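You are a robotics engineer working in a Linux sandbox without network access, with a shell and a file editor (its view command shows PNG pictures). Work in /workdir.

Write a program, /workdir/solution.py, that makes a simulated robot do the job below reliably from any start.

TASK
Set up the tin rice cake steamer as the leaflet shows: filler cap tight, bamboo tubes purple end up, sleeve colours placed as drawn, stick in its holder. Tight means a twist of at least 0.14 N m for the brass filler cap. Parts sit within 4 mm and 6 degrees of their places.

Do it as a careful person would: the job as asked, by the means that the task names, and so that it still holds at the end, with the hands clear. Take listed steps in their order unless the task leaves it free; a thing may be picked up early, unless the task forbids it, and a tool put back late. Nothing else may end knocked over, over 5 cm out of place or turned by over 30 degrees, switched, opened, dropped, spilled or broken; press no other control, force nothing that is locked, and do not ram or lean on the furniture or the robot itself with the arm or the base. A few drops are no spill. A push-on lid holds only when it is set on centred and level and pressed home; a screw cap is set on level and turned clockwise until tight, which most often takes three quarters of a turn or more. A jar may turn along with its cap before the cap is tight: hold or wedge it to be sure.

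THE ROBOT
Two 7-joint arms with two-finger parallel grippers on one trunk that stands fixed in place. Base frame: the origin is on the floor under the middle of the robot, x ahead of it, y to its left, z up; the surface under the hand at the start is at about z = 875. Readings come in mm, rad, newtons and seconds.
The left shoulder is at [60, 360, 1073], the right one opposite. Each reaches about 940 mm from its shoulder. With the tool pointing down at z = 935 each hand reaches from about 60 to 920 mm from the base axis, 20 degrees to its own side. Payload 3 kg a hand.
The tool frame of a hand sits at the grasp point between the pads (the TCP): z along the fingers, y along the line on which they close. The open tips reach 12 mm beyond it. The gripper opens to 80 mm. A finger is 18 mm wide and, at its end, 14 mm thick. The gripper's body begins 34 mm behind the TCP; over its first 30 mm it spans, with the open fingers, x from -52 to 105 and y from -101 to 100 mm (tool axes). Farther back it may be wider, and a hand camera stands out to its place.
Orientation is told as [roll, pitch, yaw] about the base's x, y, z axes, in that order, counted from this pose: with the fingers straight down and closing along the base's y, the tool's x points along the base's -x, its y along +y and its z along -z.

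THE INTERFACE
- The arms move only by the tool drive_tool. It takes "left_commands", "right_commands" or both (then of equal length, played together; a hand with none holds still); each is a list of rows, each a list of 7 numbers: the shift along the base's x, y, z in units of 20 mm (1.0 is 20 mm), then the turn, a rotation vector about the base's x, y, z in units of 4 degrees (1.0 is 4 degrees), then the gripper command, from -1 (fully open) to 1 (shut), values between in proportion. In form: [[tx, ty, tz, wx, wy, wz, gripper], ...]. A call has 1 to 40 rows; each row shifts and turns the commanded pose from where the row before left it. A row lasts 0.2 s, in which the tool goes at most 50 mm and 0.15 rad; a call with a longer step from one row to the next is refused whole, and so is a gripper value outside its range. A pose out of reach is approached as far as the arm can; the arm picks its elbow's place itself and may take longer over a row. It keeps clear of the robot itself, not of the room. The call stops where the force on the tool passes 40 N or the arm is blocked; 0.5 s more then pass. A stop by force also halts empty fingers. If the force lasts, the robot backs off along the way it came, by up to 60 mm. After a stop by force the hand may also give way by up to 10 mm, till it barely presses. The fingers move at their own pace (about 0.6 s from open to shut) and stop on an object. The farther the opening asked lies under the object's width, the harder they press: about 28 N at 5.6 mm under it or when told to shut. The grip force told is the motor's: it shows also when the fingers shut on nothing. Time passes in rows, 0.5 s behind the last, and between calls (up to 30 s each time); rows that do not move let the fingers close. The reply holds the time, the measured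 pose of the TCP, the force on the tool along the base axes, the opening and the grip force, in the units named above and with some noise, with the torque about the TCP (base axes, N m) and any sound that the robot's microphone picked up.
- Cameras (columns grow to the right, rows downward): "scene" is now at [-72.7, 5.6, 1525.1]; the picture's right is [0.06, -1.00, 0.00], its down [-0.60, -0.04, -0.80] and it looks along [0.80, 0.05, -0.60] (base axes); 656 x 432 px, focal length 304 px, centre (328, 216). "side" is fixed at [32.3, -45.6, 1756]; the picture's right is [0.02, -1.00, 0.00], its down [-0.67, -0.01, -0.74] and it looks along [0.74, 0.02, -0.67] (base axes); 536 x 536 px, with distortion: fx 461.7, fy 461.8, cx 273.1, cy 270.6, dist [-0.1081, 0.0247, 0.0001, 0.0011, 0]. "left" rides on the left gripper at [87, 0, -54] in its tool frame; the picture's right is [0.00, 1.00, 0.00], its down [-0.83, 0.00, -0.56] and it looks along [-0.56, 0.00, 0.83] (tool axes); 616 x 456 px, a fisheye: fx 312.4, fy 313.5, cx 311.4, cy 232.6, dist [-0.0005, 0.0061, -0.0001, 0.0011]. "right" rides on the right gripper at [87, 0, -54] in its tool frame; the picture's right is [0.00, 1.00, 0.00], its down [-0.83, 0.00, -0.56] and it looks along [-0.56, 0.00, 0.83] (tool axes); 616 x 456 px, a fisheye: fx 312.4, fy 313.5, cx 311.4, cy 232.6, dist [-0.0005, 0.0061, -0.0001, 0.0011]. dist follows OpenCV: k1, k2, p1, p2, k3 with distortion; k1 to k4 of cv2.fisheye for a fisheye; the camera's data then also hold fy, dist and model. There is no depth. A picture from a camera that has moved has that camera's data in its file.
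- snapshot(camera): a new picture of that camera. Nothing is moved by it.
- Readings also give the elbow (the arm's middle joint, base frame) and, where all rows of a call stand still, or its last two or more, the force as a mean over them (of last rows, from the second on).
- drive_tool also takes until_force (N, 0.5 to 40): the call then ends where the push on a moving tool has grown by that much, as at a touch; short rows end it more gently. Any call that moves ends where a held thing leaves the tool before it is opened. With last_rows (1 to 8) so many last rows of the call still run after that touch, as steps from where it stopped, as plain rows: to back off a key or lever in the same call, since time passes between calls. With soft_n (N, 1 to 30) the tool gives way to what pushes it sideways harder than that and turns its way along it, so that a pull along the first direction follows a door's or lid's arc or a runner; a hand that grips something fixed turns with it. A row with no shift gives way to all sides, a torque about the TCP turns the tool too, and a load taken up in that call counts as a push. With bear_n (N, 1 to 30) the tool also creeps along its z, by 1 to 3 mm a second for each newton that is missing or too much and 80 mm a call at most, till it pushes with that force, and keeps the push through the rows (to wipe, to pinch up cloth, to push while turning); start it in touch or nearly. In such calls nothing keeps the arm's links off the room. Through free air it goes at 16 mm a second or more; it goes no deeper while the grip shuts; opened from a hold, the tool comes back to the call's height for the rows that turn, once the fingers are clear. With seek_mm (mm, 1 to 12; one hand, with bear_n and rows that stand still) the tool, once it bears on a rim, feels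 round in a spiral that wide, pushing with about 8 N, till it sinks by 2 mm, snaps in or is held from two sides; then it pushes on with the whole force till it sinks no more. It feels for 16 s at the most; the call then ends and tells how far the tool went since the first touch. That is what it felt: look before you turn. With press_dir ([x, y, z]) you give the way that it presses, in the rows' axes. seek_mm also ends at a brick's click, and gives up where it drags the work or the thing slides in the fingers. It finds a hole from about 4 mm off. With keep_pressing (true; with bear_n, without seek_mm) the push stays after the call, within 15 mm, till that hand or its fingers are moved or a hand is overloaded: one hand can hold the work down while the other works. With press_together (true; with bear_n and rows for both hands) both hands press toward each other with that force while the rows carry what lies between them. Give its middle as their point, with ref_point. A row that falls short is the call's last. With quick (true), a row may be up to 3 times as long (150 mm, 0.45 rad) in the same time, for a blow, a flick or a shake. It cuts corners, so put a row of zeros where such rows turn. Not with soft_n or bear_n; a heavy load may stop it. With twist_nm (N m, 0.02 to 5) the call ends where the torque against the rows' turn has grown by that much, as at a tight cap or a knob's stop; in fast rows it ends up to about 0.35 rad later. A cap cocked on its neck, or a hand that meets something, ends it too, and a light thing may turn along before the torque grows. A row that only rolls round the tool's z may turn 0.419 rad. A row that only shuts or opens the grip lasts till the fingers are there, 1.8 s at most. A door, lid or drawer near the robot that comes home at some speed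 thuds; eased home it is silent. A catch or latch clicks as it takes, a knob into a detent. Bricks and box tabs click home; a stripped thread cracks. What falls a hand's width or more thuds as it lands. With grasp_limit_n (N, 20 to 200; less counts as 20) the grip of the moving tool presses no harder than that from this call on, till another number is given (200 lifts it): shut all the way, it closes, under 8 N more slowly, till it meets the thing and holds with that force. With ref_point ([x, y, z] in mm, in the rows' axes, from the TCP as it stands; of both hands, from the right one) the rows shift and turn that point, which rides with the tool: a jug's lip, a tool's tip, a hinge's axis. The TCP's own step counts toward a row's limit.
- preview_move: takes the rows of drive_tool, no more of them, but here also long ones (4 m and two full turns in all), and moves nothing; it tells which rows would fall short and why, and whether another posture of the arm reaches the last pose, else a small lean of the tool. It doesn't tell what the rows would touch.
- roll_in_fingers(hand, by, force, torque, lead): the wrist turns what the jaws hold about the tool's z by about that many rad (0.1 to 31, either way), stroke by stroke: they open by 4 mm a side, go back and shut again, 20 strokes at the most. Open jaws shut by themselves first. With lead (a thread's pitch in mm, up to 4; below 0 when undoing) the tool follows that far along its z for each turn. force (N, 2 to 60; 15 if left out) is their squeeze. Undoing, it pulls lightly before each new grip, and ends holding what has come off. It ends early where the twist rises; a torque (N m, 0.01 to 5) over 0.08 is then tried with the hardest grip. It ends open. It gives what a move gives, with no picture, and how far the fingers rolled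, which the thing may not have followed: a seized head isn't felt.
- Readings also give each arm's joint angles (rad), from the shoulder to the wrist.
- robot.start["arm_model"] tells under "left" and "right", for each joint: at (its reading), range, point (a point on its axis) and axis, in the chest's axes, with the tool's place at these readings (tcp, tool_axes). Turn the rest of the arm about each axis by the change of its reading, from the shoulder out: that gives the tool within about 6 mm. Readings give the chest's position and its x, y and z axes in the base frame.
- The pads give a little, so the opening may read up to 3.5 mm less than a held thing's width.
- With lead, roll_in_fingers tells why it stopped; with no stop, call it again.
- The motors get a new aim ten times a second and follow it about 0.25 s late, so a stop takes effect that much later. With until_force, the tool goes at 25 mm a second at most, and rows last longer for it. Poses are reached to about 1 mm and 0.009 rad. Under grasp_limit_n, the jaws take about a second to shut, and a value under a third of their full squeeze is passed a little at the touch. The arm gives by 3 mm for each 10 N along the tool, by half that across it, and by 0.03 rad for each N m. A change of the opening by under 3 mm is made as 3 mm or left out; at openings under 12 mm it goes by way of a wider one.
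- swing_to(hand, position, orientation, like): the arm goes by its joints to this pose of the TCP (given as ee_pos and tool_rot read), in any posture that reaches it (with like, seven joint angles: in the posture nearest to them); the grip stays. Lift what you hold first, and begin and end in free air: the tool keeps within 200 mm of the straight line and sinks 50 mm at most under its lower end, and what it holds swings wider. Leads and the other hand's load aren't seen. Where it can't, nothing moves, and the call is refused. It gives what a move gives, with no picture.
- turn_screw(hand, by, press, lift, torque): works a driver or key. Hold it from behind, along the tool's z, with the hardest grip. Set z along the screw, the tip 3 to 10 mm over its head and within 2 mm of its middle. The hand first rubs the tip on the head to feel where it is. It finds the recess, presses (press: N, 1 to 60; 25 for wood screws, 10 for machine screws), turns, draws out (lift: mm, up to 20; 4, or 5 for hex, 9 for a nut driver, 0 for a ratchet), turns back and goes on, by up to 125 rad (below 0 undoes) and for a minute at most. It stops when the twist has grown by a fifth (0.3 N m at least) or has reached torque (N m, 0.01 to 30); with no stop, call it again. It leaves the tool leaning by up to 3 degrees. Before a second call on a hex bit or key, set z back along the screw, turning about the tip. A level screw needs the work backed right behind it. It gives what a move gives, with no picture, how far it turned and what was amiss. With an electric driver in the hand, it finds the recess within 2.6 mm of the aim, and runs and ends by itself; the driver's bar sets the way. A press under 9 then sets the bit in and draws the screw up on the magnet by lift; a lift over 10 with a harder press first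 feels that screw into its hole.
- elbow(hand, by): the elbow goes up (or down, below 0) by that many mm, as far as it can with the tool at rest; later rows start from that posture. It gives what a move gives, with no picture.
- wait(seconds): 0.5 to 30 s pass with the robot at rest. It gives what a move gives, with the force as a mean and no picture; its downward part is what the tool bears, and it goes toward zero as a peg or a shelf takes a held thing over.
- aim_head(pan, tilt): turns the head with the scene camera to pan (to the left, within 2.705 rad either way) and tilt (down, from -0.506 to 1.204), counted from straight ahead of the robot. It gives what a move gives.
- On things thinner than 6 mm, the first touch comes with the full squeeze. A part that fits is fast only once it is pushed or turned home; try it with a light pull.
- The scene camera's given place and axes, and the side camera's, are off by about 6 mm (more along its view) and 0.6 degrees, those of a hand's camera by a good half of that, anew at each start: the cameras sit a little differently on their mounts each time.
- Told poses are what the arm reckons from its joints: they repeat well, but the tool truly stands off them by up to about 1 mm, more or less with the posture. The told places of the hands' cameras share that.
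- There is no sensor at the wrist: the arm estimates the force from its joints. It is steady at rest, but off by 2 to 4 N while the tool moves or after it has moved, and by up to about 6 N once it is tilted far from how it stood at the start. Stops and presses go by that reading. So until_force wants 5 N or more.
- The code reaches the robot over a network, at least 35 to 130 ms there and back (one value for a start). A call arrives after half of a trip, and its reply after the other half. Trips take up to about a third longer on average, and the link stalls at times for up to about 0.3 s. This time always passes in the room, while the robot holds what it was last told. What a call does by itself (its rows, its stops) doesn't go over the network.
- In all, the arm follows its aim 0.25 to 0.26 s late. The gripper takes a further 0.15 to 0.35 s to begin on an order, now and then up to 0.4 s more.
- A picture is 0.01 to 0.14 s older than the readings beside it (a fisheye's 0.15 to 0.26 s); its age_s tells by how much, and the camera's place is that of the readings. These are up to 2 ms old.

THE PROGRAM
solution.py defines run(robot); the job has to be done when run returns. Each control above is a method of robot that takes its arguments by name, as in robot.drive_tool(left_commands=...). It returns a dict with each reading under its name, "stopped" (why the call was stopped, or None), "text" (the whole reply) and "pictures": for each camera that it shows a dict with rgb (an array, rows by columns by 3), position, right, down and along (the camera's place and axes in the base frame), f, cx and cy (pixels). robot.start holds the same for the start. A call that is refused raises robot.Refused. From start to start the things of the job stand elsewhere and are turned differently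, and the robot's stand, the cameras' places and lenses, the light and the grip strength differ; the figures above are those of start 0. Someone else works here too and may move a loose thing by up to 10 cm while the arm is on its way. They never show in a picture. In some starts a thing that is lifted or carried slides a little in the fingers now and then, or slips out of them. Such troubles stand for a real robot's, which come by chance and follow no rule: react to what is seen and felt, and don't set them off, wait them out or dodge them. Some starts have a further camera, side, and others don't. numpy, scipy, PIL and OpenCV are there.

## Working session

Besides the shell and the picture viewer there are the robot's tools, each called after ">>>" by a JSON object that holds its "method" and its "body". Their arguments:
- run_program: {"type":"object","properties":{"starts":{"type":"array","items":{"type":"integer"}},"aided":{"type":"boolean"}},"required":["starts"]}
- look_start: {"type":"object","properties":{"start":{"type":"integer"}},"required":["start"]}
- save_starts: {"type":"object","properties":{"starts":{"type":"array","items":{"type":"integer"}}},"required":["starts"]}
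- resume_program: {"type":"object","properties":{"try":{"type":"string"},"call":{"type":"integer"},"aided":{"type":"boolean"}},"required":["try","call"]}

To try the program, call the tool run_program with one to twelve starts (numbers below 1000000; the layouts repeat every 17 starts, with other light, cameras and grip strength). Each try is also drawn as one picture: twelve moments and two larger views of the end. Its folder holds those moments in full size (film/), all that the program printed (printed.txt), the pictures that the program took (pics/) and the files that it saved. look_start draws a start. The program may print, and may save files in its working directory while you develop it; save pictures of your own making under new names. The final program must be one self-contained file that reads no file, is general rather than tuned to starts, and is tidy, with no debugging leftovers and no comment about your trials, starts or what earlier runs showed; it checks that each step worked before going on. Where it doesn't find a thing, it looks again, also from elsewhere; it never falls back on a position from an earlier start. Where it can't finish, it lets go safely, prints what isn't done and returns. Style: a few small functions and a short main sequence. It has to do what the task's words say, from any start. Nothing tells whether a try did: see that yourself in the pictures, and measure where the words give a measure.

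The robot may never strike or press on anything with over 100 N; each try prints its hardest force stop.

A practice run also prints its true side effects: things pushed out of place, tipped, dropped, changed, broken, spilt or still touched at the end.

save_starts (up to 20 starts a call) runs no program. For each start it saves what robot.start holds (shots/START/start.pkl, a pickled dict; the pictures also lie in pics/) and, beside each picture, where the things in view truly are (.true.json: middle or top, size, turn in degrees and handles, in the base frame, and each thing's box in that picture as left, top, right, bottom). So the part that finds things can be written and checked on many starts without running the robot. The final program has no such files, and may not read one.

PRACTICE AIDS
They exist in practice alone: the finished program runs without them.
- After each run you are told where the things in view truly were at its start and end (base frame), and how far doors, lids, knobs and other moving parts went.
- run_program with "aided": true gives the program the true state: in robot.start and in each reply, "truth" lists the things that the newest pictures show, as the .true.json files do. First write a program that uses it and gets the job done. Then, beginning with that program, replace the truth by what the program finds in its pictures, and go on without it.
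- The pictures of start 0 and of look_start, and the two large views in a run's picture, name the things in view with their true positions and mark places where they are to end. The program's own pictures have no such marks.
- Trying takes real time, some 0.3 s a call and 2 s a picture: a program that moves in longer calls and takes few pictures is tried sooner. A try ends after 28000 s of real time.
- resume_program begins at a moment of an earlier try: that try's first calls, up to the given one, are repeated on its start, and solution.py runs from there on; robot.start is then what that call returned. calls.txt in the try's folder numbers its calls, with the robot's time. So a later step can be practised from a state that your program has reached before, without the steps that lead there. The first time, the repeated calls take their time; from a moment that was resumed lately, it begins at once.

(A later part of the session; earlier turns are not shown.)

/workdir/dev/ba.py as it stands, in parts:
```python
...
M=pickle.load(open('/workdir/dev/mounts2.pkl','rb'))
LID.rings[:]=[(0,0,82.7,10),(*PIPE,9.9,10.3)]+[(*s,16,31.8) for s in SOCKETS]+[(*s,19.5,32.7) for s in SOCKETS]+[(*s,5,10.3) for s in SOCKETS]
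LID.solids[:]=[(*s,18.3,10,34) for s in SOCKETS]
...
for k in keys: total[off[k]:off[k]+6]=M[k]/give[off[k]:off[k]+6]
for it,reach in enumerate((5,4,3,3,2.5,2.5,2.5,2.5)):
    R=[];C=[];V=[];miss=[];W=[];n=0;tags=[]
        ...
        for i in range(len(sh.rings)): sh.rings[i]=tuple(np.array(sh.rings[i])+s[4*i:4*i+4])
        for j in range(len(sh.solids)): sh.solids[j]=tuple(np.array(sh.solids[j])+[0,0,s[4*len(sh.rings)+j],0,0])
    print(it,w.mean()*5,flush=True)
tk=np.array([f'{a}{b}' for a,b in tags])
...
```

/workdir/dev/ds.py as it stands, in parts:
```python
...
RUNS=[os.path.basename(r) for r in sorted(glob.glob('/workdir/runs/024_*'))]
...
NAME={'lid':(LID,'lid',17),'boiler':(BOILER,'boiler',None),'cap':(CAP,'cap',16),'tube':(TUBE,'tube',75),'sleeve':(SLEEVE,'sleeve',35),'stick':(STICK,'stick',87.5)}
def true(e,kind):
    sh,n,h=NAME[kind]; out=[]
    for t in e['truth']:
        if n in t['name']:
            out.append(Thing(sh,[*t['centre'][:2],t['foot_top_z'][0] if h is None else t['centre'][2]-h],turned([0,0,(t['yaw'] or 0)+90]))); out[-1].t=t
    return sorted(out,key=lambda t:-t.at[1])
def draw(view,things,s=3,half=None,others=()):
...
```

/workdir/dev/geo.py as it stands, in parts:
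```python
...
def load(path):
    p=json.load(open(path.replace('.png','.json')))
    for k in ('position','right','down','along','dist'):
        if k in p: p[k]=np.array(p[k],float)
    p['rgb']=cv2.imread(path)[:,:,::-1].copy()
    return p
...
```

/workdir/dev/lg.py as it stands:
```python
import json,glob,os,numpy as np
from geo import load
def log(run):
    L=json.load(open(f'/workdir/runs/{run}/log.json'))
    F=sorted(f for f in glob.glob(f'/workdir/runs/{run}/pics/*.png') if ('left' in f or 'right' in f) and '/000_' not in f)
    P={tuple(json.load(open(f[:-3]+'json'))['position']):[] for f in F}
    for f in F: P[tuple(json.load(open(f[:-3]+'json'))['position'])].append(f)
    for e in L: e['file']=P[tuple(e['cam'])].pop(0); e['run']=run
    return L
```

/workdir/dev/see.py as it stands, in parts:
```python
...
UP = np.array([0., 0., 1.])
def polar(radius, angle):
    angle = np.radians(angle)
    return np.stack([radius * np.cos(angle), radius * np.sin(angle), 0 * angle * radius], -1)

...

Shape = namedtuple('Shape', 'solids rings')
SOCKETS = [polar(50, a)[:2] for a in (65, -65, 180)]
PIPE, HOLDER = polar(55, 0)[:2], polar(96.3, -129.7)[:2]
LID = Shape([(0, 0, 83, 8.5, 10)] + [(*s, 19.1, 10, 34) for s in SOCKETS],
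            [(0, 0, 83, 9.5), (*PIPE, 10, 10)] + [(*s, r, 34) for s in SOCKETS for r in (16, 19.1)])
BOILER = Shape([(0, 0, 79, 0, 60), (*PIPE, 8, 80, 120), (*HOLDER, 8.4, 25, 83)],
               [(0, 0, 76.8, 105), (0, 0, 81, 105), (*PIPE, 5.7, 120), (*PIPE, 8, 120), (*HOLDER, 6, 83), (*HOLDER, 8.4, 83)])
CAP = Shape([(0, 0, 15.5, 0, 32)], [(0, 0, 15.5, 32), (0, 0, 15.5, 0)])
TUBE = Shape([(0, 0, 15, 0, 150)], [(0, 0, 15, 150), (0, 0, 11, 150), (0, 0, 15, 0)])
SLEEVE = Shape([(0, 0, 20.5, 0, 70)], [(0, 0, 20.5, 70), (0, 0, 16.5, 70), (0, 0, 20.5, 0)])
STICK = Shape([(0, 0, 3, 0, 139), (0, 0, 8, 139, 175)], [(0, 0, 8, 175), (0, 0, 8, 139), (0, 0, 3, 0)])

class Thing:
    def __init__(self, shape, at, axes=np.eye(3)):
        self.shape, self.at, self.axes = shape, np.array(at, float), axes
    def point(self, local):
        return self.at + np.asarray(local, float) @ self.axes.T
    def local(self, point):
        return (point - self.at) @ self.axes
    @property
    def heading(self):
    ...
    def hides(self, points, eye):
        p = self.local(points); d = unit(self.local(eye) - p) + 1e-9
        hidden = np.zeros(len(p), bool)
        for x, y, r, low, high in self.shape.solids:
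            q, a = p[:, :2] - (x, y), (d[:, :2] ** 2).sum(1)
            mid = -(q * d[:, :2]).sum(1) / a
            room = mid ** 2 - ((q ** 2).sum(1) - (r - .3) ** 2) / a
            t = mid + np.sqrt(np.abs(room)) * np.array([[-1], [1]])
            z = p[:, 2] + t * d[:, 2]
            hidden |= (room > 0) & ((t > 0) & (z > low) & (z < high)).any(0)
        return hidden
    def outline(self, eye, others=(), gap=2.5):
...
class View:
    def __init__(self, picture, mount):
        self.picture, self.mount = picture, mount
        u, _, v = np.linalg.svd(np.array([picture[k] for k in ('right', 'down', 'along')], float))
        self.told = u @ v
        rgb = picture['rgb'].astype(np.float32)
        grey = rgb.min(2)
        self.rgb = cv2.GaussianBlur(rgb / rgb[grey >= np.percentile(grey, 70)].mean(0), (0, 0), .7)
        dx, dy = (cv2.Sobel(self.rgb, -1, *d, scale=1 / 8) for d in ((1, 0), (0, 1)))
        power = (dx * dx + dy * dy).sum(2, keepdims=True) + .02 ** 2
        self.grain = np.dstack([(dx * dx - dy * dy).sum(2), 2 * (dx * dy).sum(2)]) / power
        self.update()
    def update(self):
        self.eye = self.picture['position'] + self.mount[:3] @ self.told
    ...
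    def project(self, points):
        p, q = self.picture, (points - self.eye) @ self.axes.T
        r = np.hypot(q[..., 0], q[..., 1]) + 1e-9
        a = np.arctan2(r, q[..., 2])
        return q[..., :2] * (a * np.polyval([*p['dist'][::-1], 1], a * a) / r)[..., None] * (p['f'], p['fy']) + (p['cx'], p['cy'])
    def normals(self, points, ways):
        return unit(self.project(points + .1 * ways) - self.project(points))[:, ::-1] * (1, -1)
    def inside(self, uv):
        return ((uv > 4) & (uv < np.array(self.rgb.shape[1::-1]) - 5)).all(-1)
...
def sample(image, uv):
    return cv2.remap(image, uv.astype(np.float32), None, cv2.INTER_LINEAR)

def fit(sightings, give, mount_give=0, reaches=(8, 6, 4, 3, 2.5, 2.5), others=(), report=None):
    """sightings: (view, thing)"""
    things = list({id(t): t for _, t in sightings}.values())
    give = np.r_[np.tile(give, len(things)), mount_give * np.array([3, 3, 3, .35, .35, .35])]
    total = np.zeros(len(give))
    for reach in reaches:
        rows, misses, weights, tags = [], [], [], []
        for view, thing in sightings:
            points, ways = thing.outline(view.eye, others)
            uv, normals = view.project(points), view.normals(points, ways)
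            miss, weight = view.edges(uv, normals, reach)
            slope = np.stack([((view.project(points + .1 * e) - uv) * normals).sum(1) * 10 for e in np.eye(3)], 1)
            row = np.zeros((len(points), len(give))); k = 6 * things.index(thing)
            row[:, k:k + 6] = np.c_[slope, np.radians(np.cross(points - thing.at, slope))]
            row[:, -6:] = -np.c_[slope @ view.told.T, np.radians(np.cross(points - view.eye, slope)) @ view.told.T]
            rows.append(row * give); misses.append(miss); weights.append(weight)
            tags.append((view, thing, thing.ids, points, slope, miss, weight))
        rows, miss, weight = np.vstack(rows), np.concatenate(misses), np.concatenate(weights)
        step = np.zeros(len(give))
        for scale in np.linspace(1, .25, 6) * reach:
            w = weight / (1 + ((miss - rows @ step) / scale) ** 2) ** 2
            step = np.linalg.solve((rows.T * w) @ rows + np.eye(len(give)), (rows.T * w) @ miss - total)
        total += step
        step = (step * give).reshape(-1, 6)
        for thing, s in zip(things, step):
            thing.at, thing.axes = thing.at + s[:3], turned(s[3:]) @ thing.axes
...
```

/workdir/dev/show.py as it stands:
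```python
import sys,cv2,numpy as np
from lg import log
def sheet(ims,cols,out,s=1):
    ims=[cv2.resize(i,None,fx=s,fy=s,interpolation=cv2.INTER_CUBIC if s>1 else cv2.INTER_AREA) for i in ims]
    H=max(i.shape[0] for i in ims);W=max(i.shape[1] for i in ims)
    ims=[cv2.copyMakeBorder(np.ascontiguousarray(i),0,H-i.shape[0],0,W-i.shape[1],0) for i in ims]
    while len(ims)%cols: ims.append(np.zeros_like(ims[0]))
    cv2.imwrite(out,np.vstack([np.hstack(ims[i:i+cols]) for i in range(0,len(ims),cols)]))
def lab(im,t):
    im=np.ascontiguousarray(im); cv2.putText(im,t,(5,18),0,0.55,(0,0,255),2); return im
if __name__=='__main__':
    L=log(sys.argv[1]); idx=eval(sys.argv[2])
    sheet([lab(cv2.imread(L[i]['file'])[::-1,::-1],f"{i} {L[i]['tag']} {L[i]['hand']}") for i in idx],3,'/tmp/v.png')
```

View /tmp/v.png

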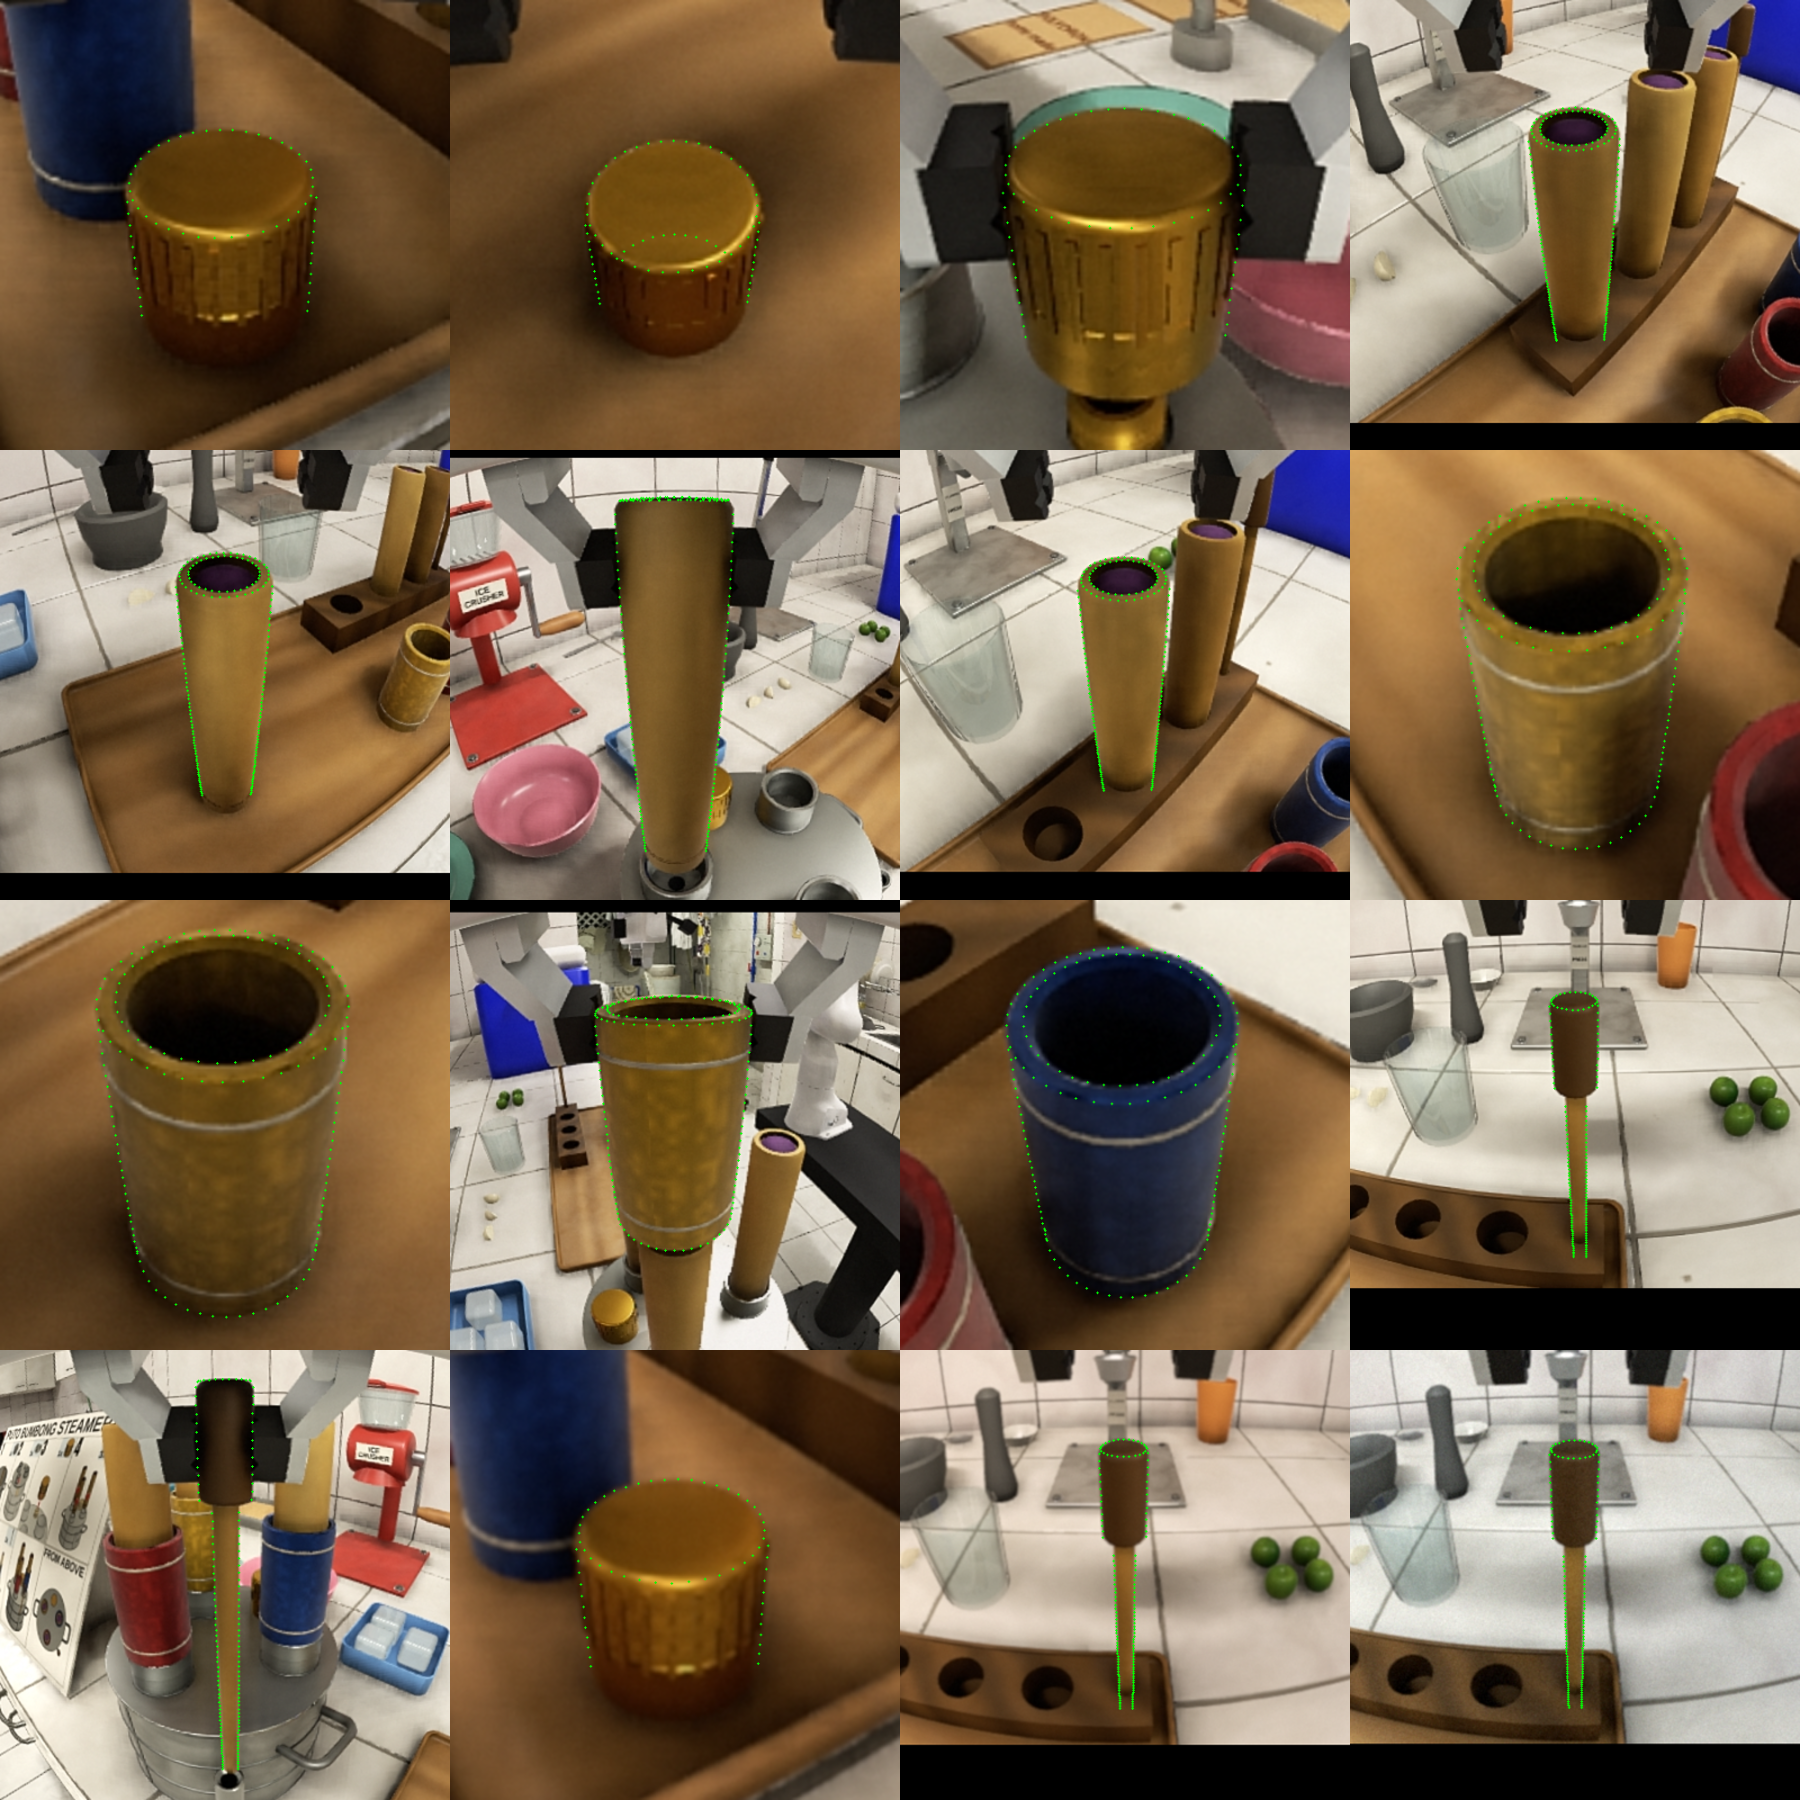

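```bash
cd /workdir; dev/py - <<'E'
s=open('dev/see.py').read()
old=s[s.index("Shape = named"):s.index("class Thing")]
new='''Shape = namedtuple('Shape', 'solids rings')
SOCKETS = [polar(50, a)[:2] for a in (65, -65, 180)]
PIPE, HOLDER = polar(55, 0)[:2], polar(96.5, -130)[:2]
LID = Shape([(0, 0, 82.6, 8.5, 10, 0)] + [(*s, 19, 10, 34, 18) for s in SOCKETS],
            [(0, 0, 82.6, 10.1), (*PIPE, 9.9, 10.3)] + [(*s, *ring) for s in SOCKETS for ring in ((15.9, 32.3), (19.2, 33.3), (4.7, 10.6))])
BOILER = Shape([(0, 0, 79, 0, 105, 77.5), (*PIPE, 8.7, 20, 118, 0), (*HOLDER, 8.2, 25, 83, 0)],
               [(0, 0, 76.7, 105.8), (0, 0, 79.9, 105), (*PIPE, 5.5, 120), (*HOLDER, 5.7, 84)])
CAP = Shape([(0, 0, 15.8, 1, 31, 0)], [(0, 0, 15.6, 31.7), (0, 0, 15.7, .8)])
TUBE = Shape([(0, 0, 15, 3, 148, 0)], [(0, 0, 13.7, 150.1), (0, 0, 11, 150.2), (0, 0, 14, 0)])
SLEEVE = Shape([(0, 0, 20.5, 1, 70, 18.5)], [(0, 0, 20.4, 69.8), (0, 0, 16.6, 68.5), (0, 0, 20.4, .8)])
STICK = Shape([(0, 0, 4, 2, 139, 0), (0, 0, 7.8, 141, 174, 0)], [(0, 0, 7.2, 174.8), (0, 0, 7.3, 139.5), (0, 0, 3.5, 0)])

'''
s=s.replace(old,new)
old=s[s.index("        for x, y, r, low, high in self.shape.solids:\n            q, a"):s.index("        return hidden")]
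new='''        for x, y, r, low, high, bore in self.shape.solids:
            q, flat = p[:, :2] - (x, y), (d[:, :2] ** 2).sum(1)
            nearest = -(q * d[:, :2]).sum(1) / flat
            miss = (q ** 2).sum(1) - flat * nearest ** 2
            half = np.sqrt(np.maximum((r - .4) ** 2 - miss, 0) / flat)
            ends = np.sort((np.array([[low + .3], [high - .3]]) - p[:, 2]) / d[:, 2], 0)
            enters, leaves = np.maximum(nearest - half, ends[0]).clip(0), np.minimum(nearest + half, ends[1])
            widest = miss + flat * np.maximum(nearest - enters, leaves - nearest) ** 2
            hidden |= (enters < leaves) & (widest > bore ** 2)
'''
s=s.replace(old,new).replace("for x, y, r, low, high in self.shape.solids","for x, y, r, low, high, _ in self.shape.solids")
open('dev/see.py','w').write(s)
s=open('dev/ba.py').read()
old=s[s.index("LID.rings[:]"):s.index("KINDS=")]
s=s.replace(old,'').replace("+[0,0,s[4*len(sh.rings)+j],0,0])","+[0,0,s[4*len(sh.rings)+j],0,0,0])")
s=s.replace("for it,reach in enumerate((5,4,3,3,2.5,2.5,2.5,2.5))","for it,reach in enumerate((4,3,2.5,2.5,2.5))").replace("w=0.2*W","w=0.05*W").replace("5*w","20*w").replace("w.mean()*5","w.mean()*20")
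open('dev/ba.py','w').write(s)
E
dev/py -W ignore dev/ba.py | grep -v nan
cat > dev/col.py <<'E'
from ds import *
import pickle
np.set_printoptions(precision=2,suppress=True,linewidth=200)
M=pickle.load(open('/workdir/dev/mounts2.pkl','rb')); D={}
for r in RUNS:
    L=log(r); ys=[t.at[1] for t in true(L[7],'sleeve')]
    for e in L[:60]:
        if e['tag'] not in('survey','boiler','calib','capped') and not e['tag'].startswith('pick'): continue
        v=View(load(e['file']),M[r,e['hand']]); hsv=cv2.cvtColor(v.rgb,cv2.COLOR_RGB2HSV)
        every={k:true(e,k) for k in NAME}; al=sum(every.values(),[])
        def take(name,t,P,vis=True):
            P=t.point(P); uv=v.project(P); ok=v.inside(uv)&~np.any([o.hides(P,v.eye) for o in al if vis or o is not t],0)&(uv[:,1]<310)
            if np.linalg.norm(P[0]-v.eye)<420 and ok.any(): D.setdefault(name,[]).append(sample(hsv,uv[None])[0][ok])
        a=np.arange(0,360,30.)
        for t in every['tube']:
            take('purple',t,polar(4,a)+UP*146,False); take('bamboo',t,np.vstack([polar(15,a)+UP*z for z in(50,90,130)]))
        for t in every['sleeve']:
            j=np.argmin([abs(y-t.at[1]) for y in ys])
            if abs(ys[j]-t.at[1])<3: take(['yellow','red','blue'][j],t,np.vstack([polar(20.5,a)+UP*z for z in(20,35,50)]+[polar(19,a)+UP*70]))
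        for t in every['cap']: take('captop',t,polar(9,a)+UP*32); take('capside',t,polar(16,a)+UP*20)
        for t in every['stick']: take('knob',t,np.vstack([polar(7.8,a)+UP*z for z in(150,165)]))
        for t in every['lid']:
            take('lid',t,polar(74,a)+UP*10.5)
            if t.at[2]<900: take('tray',t,polar(92,a))
        for t in every['boiler']:
            if e['tag']!='capped': take('boiler',t,polar(76,a)+UP*80); take('pipe',t,polar(8.8,a)+[55,0,100])
for k,x in D.items():
    x=np.vstack(x); x[:,0]=(x[:,0]+60)%360-60 if k not in('purple',) else x[:,0]
    print(f'{k:8}',len(x),*[np.percentile(x[:,i],[3,20,50,80,97]) for i in range(3)])
E
dev/py -W ignore dev/col.py
```

```text
904 435 451
0 0.4683054078623047
1 0.4598611729227565
2 0.4267131582477144
3 0.4276243496107276
4 0.4279425159415082
lid
   0 [-0.    0.   82.62 10.17] polar [ 0.   95.22] 9722 W 0.87 fit 0.71
   1 [55.01 -0.1   9.87 10.37] polar [55.01 -0.1 ] 2850 W 0.97 fit 0.8
   2 [20.98 45.27 15.93 32.26] polar [49.9  65.14] 4547 W 0.9 fit 0.56
   3 [20.71 45.3  19.21 33.29] polar [49.81 65.44] 4572 W 0.78 fit 0.53
   4 [21.07 45.24  4.69 10.73] polar [49.9  65.03] 1929 W 0.91 fit 0.7
   5 [ 20.82 -45.25  15.77  32.5 ] polar [ 49.81 -65.29] 4489 W 0.92 fit 0.63
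   6 [ 20.71 -45.31  19.37  33.45] polar [ 49.82 -65.43] 5095 W 0.82 fit 0.53
   7 [ 21.24 -45.38   4.64  10.57] polar [ 50.11 -64.92] 1457 W 0.89 fit 0.66
   8 [-50.4    0.15  15.98  32.49] polar [ 50.4  179.83] 4544 W 0.92 fit 0.55
   9 [-50.12   0.07  19.2   33.42] polar [ 50.12 179.92] 4973 W 0.78 fit 0.53
   10 [-49.92  -0.05   4.63  10.8 ] polar [  49.92 -179.94] 1997 W 0.95 fit 0.7
boiler
   0 [  0.     0.    76.64 105.91] polar [ 0.  61.9] 3132 W 0.88 fit 0.62
   1 [ -0.     0.    79.93 104.93] polar [  0.   104.72] 3204 W 0.78 fit 0.56
   2 [ 55.04   0.03   5.49 120.11] polar [55.04  0.03] 1104 W 0.95 fit 0.72
   3 [-62.19 -73.83   5.75  84.17] polar [  96.53 -130.11] 1100 W 0.97 fit 0.48
   100 [  0.     0.    80.03   0.   105.    77.5 ] polar [0. 0.] 3226 W 0.84 fit 0.31
   101 [ 55.     0.     8.71  20.   118.     0.  ] polar [55.  0.] 2808 W 0.82 fit 0.63
   102 [-62.03 -73.92   7.03  25.    83.     0.  ] polar [  96.5 -130. ] 1683 W 0.6 fit 0.36
cap
   0 [ 0.    0.   15.5  31.92] polar [ 0.   71.09] 1482 W 0.78 fit 0.45
   1 [ 0.   -0.   15.77  1.04] polar [  0.  -85.4] 701 W 0.52 fit 0.5
   100 [ 0.    0.   16.13  1.   31.    0.  ] polar [0. 0.] 836 W 0.65 fit 0.39
tube
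   0 [ -0.     0.    13.72 150.23] polar [  0.   102.27] 8975 W 0.66 fit 0.55
   1 [  0.     0.    11.   150.32] polar [ 0.   34.44] 8002 W 0.76 fit 0.7
   2 [-0.   -0.   14.78  1.06] polar [   0.   -123.64] 4609 W 0.12 fit 0.59
   100 [  0.   0.  15.   3. 148.   0.] polar [0. 0.] 26650 W 0.65 fit 0.72
sleeve
   0 [-0.    0.   20.42 69.87] polar [  0.   179.59] 16290 W 0.62 fit 0.57
   1 [ 0.    0.   15.61 68.54] polar [ 0.   78.94] 13516 W 0.64 fit 0.72
   2 [ 0.    0.   20.47  0.8 ] polar [ 0.   46.58] 7223 W 0.51 fit 0.59
   100 [ 0.    0.   20.55  1.   70.   18.5 ] polar [0. 0.] 19324 W 0.62 fit 0.56
stick
   0 [ -0.     0.     7.21 175.04] polar [  0.   142.28] 2217 W 0.45 fit 0.41
   1 [  0.    -0.     6.63 140.76] polar [  0.   -72.51] 749 W 0.43 fit 0.58
   2 [0.   0.   3.33 0.33] polar [ 0.  49.1] 604 W 0.13 fit 0.36
   100 [  0.     0.     3.96   2.   139.     0.  ] polar [0. 0.] 7435 W 0.6 fit 0.64
   101 [  0.     0.     7.76 141.   174.     0.  ] polar [0. 0.] 2232 W 0.54 fit 0.63
left [ 0.79  1.22  0.11 -0.16 -0.02 -0.06] [1.53 1.89 3.83 0.2  0.14 0.23]
right [-0.2   0.33  0.09 -0.13  0.02 -0.03] [1.8  2.19 3.27 0.21 0.22 0.22]
boiler   550 [ 38.79  51.57  73.86 127.69 181.94] [0.03 0.05 0.08 0.16 0.42] [0.05 0.14 0.23 0.42 0.65]
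pipe     543 [30.47 33.92 36.92 39.49 43.97] [0.2  0.56 0.86 0.92 0.96] [0.09 0.15 0.21 0.3  0.42]
purple   2550 [ 25.11 282.64 290.3  298.57 324.06] [0.33 0.43 0.48 0.55 0.62] [0.13 0.19 0.32 0.5  0.73]
red      3560 [-13.46   1.59   5.23  16.3  138.87] [0.29 0.41 0.54 0.65 0.84] [0.21 0.39 0.56 0.68 0.79]
blue     3193 [-14.54 223.57 226.46 234.14 274.71] [0.1  0.19 0.36 0.54 0.68] [0.11 0.3  0.53 0.65 0.87]
captop   873 [35.06 37.06 38.68 39.79 41.7 ] [0.63 0.78 0.83 0.87 0.91] [0.38 0.49 0.55 0.71 0.83]
capside  449 [21.07 27.11 31.33 36.33 41.55] [0.43 0.75 0.88 0.94 0.97] [0.18 0.29 0.37 0.44 0.57]
knob     397 [23.97 28.4  30.17 31.73 60.2 ] [0.05 0.2  0.56 0.71 0.78] [0.19 0.24 0.33 0.53 0.8 ]
bamboo   4916 [31.29 34.29 35.98 37.71 41.43] [0.14 0.55 0.64 0.72 0.81] [0.28 0.42 0.55 0.71 0.9 ]
yellow   3847 [31.88 35.25 38.51 42.41 45.19] [0.38 0.48 0.6  0.7  0.83] [0.32 0.48 0.67 0.85 0.98]
lid      1051 [ 30.45  41.53  53.9  114.45 221.56] [0.01 0.03 0.06 0.1  0.14] [0.4  0.48 0.55 0.75 1.18]
tray     998 [29.18 30.51 31.44 32.34 33.98] [0.23 0.46 0.54 0.6  0.71] [0.29 0.41 0.52 0.63 0.74]
```

```bash
cd /workdir; dev/py - <<'E'
s=open('dev/see.py').read()
old=s[s.index("Shape = named"):s.index("class Thing")]
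new='''Shape = namedtuple('Shape', 'solids rings paint')
SOCKETS = [polar(50, a)[:2] for a in (65, -65, 180)]
PIPE, HOLDER = polar(55, 0)[:2], polar(96.5, -130)[:2]
LID = Shape([(0, 0, 82.6, 8.5, 10, 0)] + [(*s, 19, 10, 34, 18) for s in SOCKETS],
            [(0, 0, 82.6, 10.1), (*PIPE, 9.9, 10.3)] + [(*s, *ring) for s in SOCKETS for ring in ((15.9, 32.3), (19.2, 33.3), (4.7, 10.6))],
            [(0, 0, 74, 10, 'tin'), (0, 0, 20, 10, 'tin')])
BOILER = Shape([(0, 0, 79.5, 0, 105, 77.5), (*PIPE, 8.7, 20, 118, 0), (*HOLDER, 8.2, 25, 83, 0)],
               [(0, 0, 76.7, 105.8), (0, 0, 79.9, 105), (*PIPE, 5.5, 120), (*HOLDER, 5.7, 84)],
               [(0, 0, 76, 85, 'tin'), (*PIPE, 9, 110, 'brass')])
CAP = Shape([(0, 0, 15.9, 1, 31, 0)], [(0, 0, 15.5, 31.8), (0, 0, 15.7, .8)], [(0, 0, 10, 32, 'brass')])
TUBE = Shape([(0, 0, 15, 2, 148, 11)], [(0, 0, 13.7, 150.1), (0, 0, 11, 150.2), (0, 0, 14.8, 1)],
             [(0, 0, 5, 145, 'purple'), (0, 0, 15, 100, 'wood')])
SLEEVES = {colour: Shape([(0, 0, 20.5, 1, 70, 18.5)], [(0, 0, 20.4, 69.8), (0, 0, 15.7, 68.5), (0, 0, 20.4, .8)],
                         [(0, 0, 19, 70, colour), (0, 0, 20.5, 40, colour)]) for colour in ('yellow', 'red', 'blue')}
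SLEEVE = SLEEVES['yellow']
STICK = Shape([(0, 0, 4, 2, 139, 0), (0, 0, 7.8, 142, 174, 0)], [(0, 0, 7.2, 174.9), (0, 0, 7.4, 141), (0, 0, 3.6, .5)],
              [(0, 0, 7.8, 158, 'wood'), (0, 0, 4, 90, 'wood')])
# hue, its range either way, least and most saturation
COLOURS = {'tin': (0, 180, 0, .3), 'brass': (39, 9, .66, 1), 'wood': (33, 12, .35, .92), 'purple': (292, 35, .25, 1),
           'yellow': (42, 9, .35, 1), 'red': (0, 18, .25, 1), 'blue': (225, 25, .17, 1)}

'''
s=s.replace(old,new)
s=s.replace('''        self.update()
    def update''','''        self.grain = cv2.GaussianBlur(self.grain, (0, 0), 1)
        hue, rich, _ = cv2.split(cv2.cvtColor(self.rgb, cv2.COLOR_RGB2HSV))
        self.masks = {name: np.float32((np.abs((hue - h + 180) % 360 - 180) <= span) & (rich >= least) & (rich <= most))
                      for name, (h, span, least, most) in COLOURS.items()}
        self.update()
    def update''')
s+='''
def grid(radius, step):
    line = np.arange(-(radius // step), radius // step + 1) * step
    return np.array([(x, y, 0.) for x in line for y in line])

def likeness(view, thing, others=(), shifts=np.zeros((1, 3))):
    points, ways = thing.outline(view.eye, others, gap=4)
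    if len(points) < 12:
        return np.zeros(len(shifts))
    x, y = view.normals(points, ways).T
    score = (sample(view.grain, view.project(points + shifts[:, None])) * np.c_[x * x - y * y, 2 * x * y]).sum(2).mean(1)
    for x, y, r, z, colour in thing.shape.paint:
        points = thing.point((x, y, z) + polar(r, np.arange(0, 360, 30)))
        points = points[~np.any([t.hides(points, view.eye) for t in (thing, *others)], 0)]
        if len(points):
            score = score * np.minimum(1, .2 + 1.3 * sample(view.masks[colour], view.project(points + shifts[:, None])).mean(1))
    return score

def candidates(view, shape, centre, radius, turns, others=()):
    found, shifts = [], grid(min(radius, 25), 2)
    for cell in centre + grid(radius + 24, 50):
        for axes in turns:
            thing = Thing(shape, cell, axes)
            if view.inside(view.project(thing.point([0, 0, shape.rings[0][3]]))):
                free = np.all([np.linalg.norm((cell + shifts - t.at)[:, :2], axis=1) > 20 for t in others], 0)
                score = likeness(view, thing, others, shifts) * free
                found.append((score.max(), Thing(shape, cell + shifts[score.argmax()], axes)))
    return sorted(found, key=lambda f: -f[0])
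'''
open('dev/see.py','w').write(s)
E
cat > dev/d1.py <<'E'
from ds import *
import pickle,time
np.set_printoptions(precision=1,suppress=True,linewidth=200)
M=pickle.load(open('/workdir/dev/mounts2.pkl','rb'))
R={}
for r in RUNS:
    L=log(r)
    for i,names in ((7,'tube stick cap yellow red blue lid'),(1,'tube stick cap yellow red blue lid'),(0,'boiler lid')):
        e=L[i]; v=View(load(e['file']),M[r,e['hand']]*(i!=0))
        for n in names.split():
            if n in SLEEVES: sh=SLEEVES[n]; T=[true(L[7],'sleeve')[list(SLEEVES).index(n)]]
            else: sh=NAME[n][0]; T=true(e,n)
            if n=='lid': sh=Shape(sh.solids[:1],sh.rings[:1],sh.paint)
            if n=='boiler': sh=Shape(sh.solids[:1],sh.rings[:2],sh.paint[:1])
            t0=time.time(); C=candidates(v,sh,np.array([720,e['tcp'][1],875 if n=='boiler' else 881]),350,[np.eye(3)]); dt=time.time()-t0
            good=[max([s for s,c in C if np.linalg.norm(c.at-t.at)<12],default=0) for t in T]
            bad=max((s,tuple(c.at.round())) for s,c in C if all(np.linalg.norm(c.at-t.at)>=12 for t in T))
            R.setdefault((i,n),[]).append((min(good),bad[0],dt))
for k,x in R.items(): x=np.array(x); print(k,(x[:,0]*100).astype(int),(x[:,1]*100).astype(int),x[:,2].mean().round(1))
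E
dev/py dev/d1.py
```

```text
(7, 'tube') [63 62 62 61 59 60 64 62 62 63 64 61] [22 10  8  9 22  8 11 15 22  9 10 13] 1.9
(7, 'stick') [45 35 37 43  0 46 39 39 42 37 49 40] [49 46 39 45 42 46 40 50 47 44 47 53] 1.7
(7, 'cap') [64 60 71 61 66 70 69 72 59 67 70 58] [42 53 46 47 60 49 46 59 41 55 48 40] 0.9
(7, 'yellow') [66 79 72 73 74 73 70 68 75 68 70 80] [70 66 69 72 68 68 70 70 71 69 73 71] 1.7
(7, 'red') [75 69 76 73 67 75 72 73 69 72 70 67] [23 18  5 17 17  6  8 12 18  5  7 18] 1.7
(7, 'blue') [77 75 78 79 78 78 75 74 65 78 78 80] [18 17 28 18 24 22 18 26 16 19  8 26] 1.7
(7, 'lid') [81 82 79 80 76 79 78 78 76 76 75 82] [41 49 53 55 54 52 53 51 44 54 43 49] 1.2
(1, 'tube') [59 63 57 61 60 58 58 60 62 57 58 62] [19  9 10 11  9 14 10 13 23 10 15 11] 2.1
(1, 'stick') [49 39 38 43 42 45 43 44  0 51 55 42] [49 42 36 31 31 39 35 52 49 50 47 50] 1.8
(1, 'cap') [75 75 70 66 67 72 64 75 74 75 68 74] [51 62 60 53 59 55 55 49 54 50 45 55] 1.0
(1, 'yellow') [71 66 67 68 68 62 64 59 70 62 58 71] [62 64 63 65 61 65 66 63 64 61 66 62] 1.8
(1, 'red') [71 69 65 67 69 66 67 70 67 65 62 68] [13  5  4  4 14  5 29 12 12 11 14 10] 1.8
(1, 'blue') [79 78 84 79 84 85 80 79 80 82 82 85] [20  8 22  8 12 21 21 22 17 21 21 11] 1.8
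(1, 'lid') [72 72 67 74 69 68 65 64 71 65 61 72] [36 37 33 39 35 42 42 38 39 36 34 39] 1.2
(0, 'boiler') [59 58 69 64 64 63 70 66 66 74 62 58] [44 38 44 37 38 37 44 42 35 42 42 39] 2.4
(0, 'lid') [73 76 76 78 76 77 77 76 79 78 79 76] [40 43 41 48 46 39 44 38 46 42 45 46] 1.2
```

```bash
cd /workdir; dev/py - <<'E'
s=open('dev/see.py').read()
old=s[s.index("def likeness"):]
new='''def likeness(view, thing, others=(), shifts=np.zeros((1, 3))):
    whole = len(thing.outline(view.eye, gap=4)[0])
    points, ways = thing.outline(view.eye, others, gap=4)
    if not len(points):
        return np.zeros(len(shifts))
    x, y = view.normals(points, ways).T
    score = (sample(view.grain, view.project(points + shifts[:, None])) * np.c_[x * x - y * y, 2 * x * y]).sum((1, 2))
    score /= max(len(points), .7 * whole)
    for x, y, r, z, colour in thing.shape.paint:
        points = thing.point((x, y, z) + polar(r, np.arange(0, 360, 30)))
        points = points[~np.any([t.hides(points, view.eye) for t in (thing, *others)], 0)]
        if len(points):
            score = score * np.minimum(1, .2 + 1.3 * sample(view.masks[colour], view.project(points + shifts[:, None])).mean(1))
    return score

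def candidates(view, shape, centre, radius, turns):
    found, shifts = [], grid(min(radius, 25), 2)
    for cell in centre + grid(radius + 24, 50):
        for axes in turns:
            thing = Thing(shape, cell, axes)
            if view.inside(view.project(thing.point([0, 0, shape.rings[0][3]]))):
                score = likeness(view, thing, (), shifts)
                found.append((score.max(), Thing(shape, cell + shifts[score.argmax()], axes)))
    return [thing for _, thing in sorted(found, key=lambda f: -f[0])[:12]]

def detect(views, shape, centre, radius, others=(), turns=(np.eye(3),), give=(5, 5, .3, 0, 0, 0)):
    found = []
    for thing in candidates(views[0], shape, centre, radius, turns):
        if all(np.linalg.norm((thing.at - t.at)[:2]) > 20 for t in others):
            fit([(v, thing) for v in views], give, reaches=(5, 3, 2.5), others=others)
            found.append((np.mean([likeness(v, thing, others)[0] for v in views]), thing))
    return sorted(found, key=lambda f: -f[0])
'''
s=s.replace(old,new)
s=s.replace("            uv, normals = view.project(points)","            if not len(points): continue\n            uv, normals = view.project(points)").replace("        rows, miss, weight = np.vstack","        if not rows: return 0\n        rows, miss, weight = np.vstack")
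open('dev/see.py','w').write(s)
E
cat > dev/d1.py <<'E'
from ds import *
import pickle,time
np.set_printoptions(precision=1,suppress=True,linewidth=200)
M=pickle.load(open('/workdir/dev/mounts2.pkl','rb'))
R={}; ims=[]
for r in RUNS:
    L=log(r)
    for idx in ((7,),(1,),(7,1)):
        V=[View(load(L[i]['file']),M[r,'right']) for i in idx]; known=true(L[7],'lid')
        for n in 'tube red blue yellow cap stick'.split():
            if n in SLEEVES: sh=SLEEVES[n]; T=[true(L[7],'sleeve')[list(SLEEVES).index(n)]]
            else: sh=NAME[n][0]; T=true(L[7],n) or true(L[1],n)
            t0=time.time(); C=detect(V,sh,np.array([720,-200,881]),300,known); dt=time.time()-t0
            good=[max([s for s,c in C if np.linalg.norm(c.at-t.at)<12],default=0) for t in T]
            bad=max([(s,c) for s,c in C if all(np.linalg.norm(c.at-t.at)>=12 for t in T)],key=lambda f:f[0])
            err=max(min(np.linalg.norm((c.at-t.at)[:2]) for s,c in C) for t in T)
            R.setdefault((idx,n),[]).append((min(good),bad[0],dt,err)); known=known+T
            if bad[0]>.4 and len(ims)<16 and len(idx)==1: ims.append(lab(draw(V[0],[bad[1]],2,100),f'{n} {bad[0]:.2f}'))
for k,x in R.items(): x=np.array(x); print(k,(x[:,0]*100).astype(int),(x[:,1]*100).astype(int),x[:,2].mean().round(1),x[:,3].max().round(1))
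sheet(ims,4,'/tmp/v.png')
E
dev/py dev/d1.py
```

```text
((7,), 'tube') [63 62 63 62 60 61 64 62 62 63 66 62] [12 10  8  9 10  8  9 24 24 24  9 20] 1.5 2.0
((7,), 'red') [76 72 76 73 70 76 76 74 73 71 74 68] [22 12  3  5 18 13  3 16 15 41  3 66] 1.4 1.6
((7,), 'blue') [72 76 64 81 80 68 66 69 68 71 70 80] [16 16 15 17 18 13 12 14 16 13  5 24] 1.4 1.5
((7,), 'yellow') [76 83 73 76 77 74 72 74 79 72 71 81] [35 25 28 39 32 52 16 29 36 60 41 39] 1.4 1.8
((7,), 'cap') [69 63 72 66 64 70 70 71 67 69 70 65] [18 47 24 32 47 42 34 17 23 27 30 27] 0.8 1.9
((7,), 'stick') [43 34 31 44 33 38 43 43 35  0 48 35] [49 42 37 43 41 40 40 48 45 40 47 54] 1.4 19.8
((1,), 'tube') [59 63 58 62 61 59 58 61 62 58 59 62] [11  9 11 13  8 11 10 11 22 10 11 14] 1.6 3.0
((1,), 'red') [73 73 67 68 71 68 68 71 70 65 64 69] [12  5 10  8  7  7  9 13 11 11 11 15] 1.4 1.7
((1,), 'blue') [86 74 79 72 85 83 65 84 84 73 83 86] [18 12 11 15 14  8  6 12 17 12 16 20] 1.4 1.5
((1,), 'yellow') [72 68 67 72 69 65 66 63 70 66 62 73] [19 16 32 49 11 19 27 17 33 13 19 13] 1.4 2.0
((1,), 'cap') [75 73 72 67 69 74 66 75 75 76 69 74] [44 25 24 25 39 23 26 22 24 29 27 25] 0.8 1.9
((1,), 'stick') [45 32 36 39 36 43 40 44 48 51 49 45] [46 38 31 31 31 31 33 46 48 44 51 51] 1.4 4.6
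((7, 1), 'tube') [61 62 58 63 63 64 62 63 64 61 62 63] [ 5  4  5  3  5  4  6  9  9  5  6 10] 1.6 2.9
((7, 1), 'red') [74 72 71 71 71 72 71 73 72 68 69 69] [10  5  3  4  7  6  3  3  5 22  6 18] 1.5 1.6
((7, 1), 'blue') [80 74 73 78 83 76 72 77 75 74 76 83] [ 8  8  7  9 11  6  5  5  8  6  2 15] 1.5 1.3
((7, 1), 'yellow') [73 75 70 74 73 69 68 68 74 68 67 77] [12  9 22 21 18 17  9 20 17 18 19 13] 1.5 1.8
((7, 1), 'cap') [72 69 72 66 66 72 67 73 70 73 70 70] [13 28 13 17 29 15 21  9 14 12 19 12] 0.8 1.6
((7, 1), 'stick') [46 29 32 39  0 38 42 41 43  0 49 40] [27 23 22 20 19 22 21 42 25 31 36 33] 1.5 15.7
```

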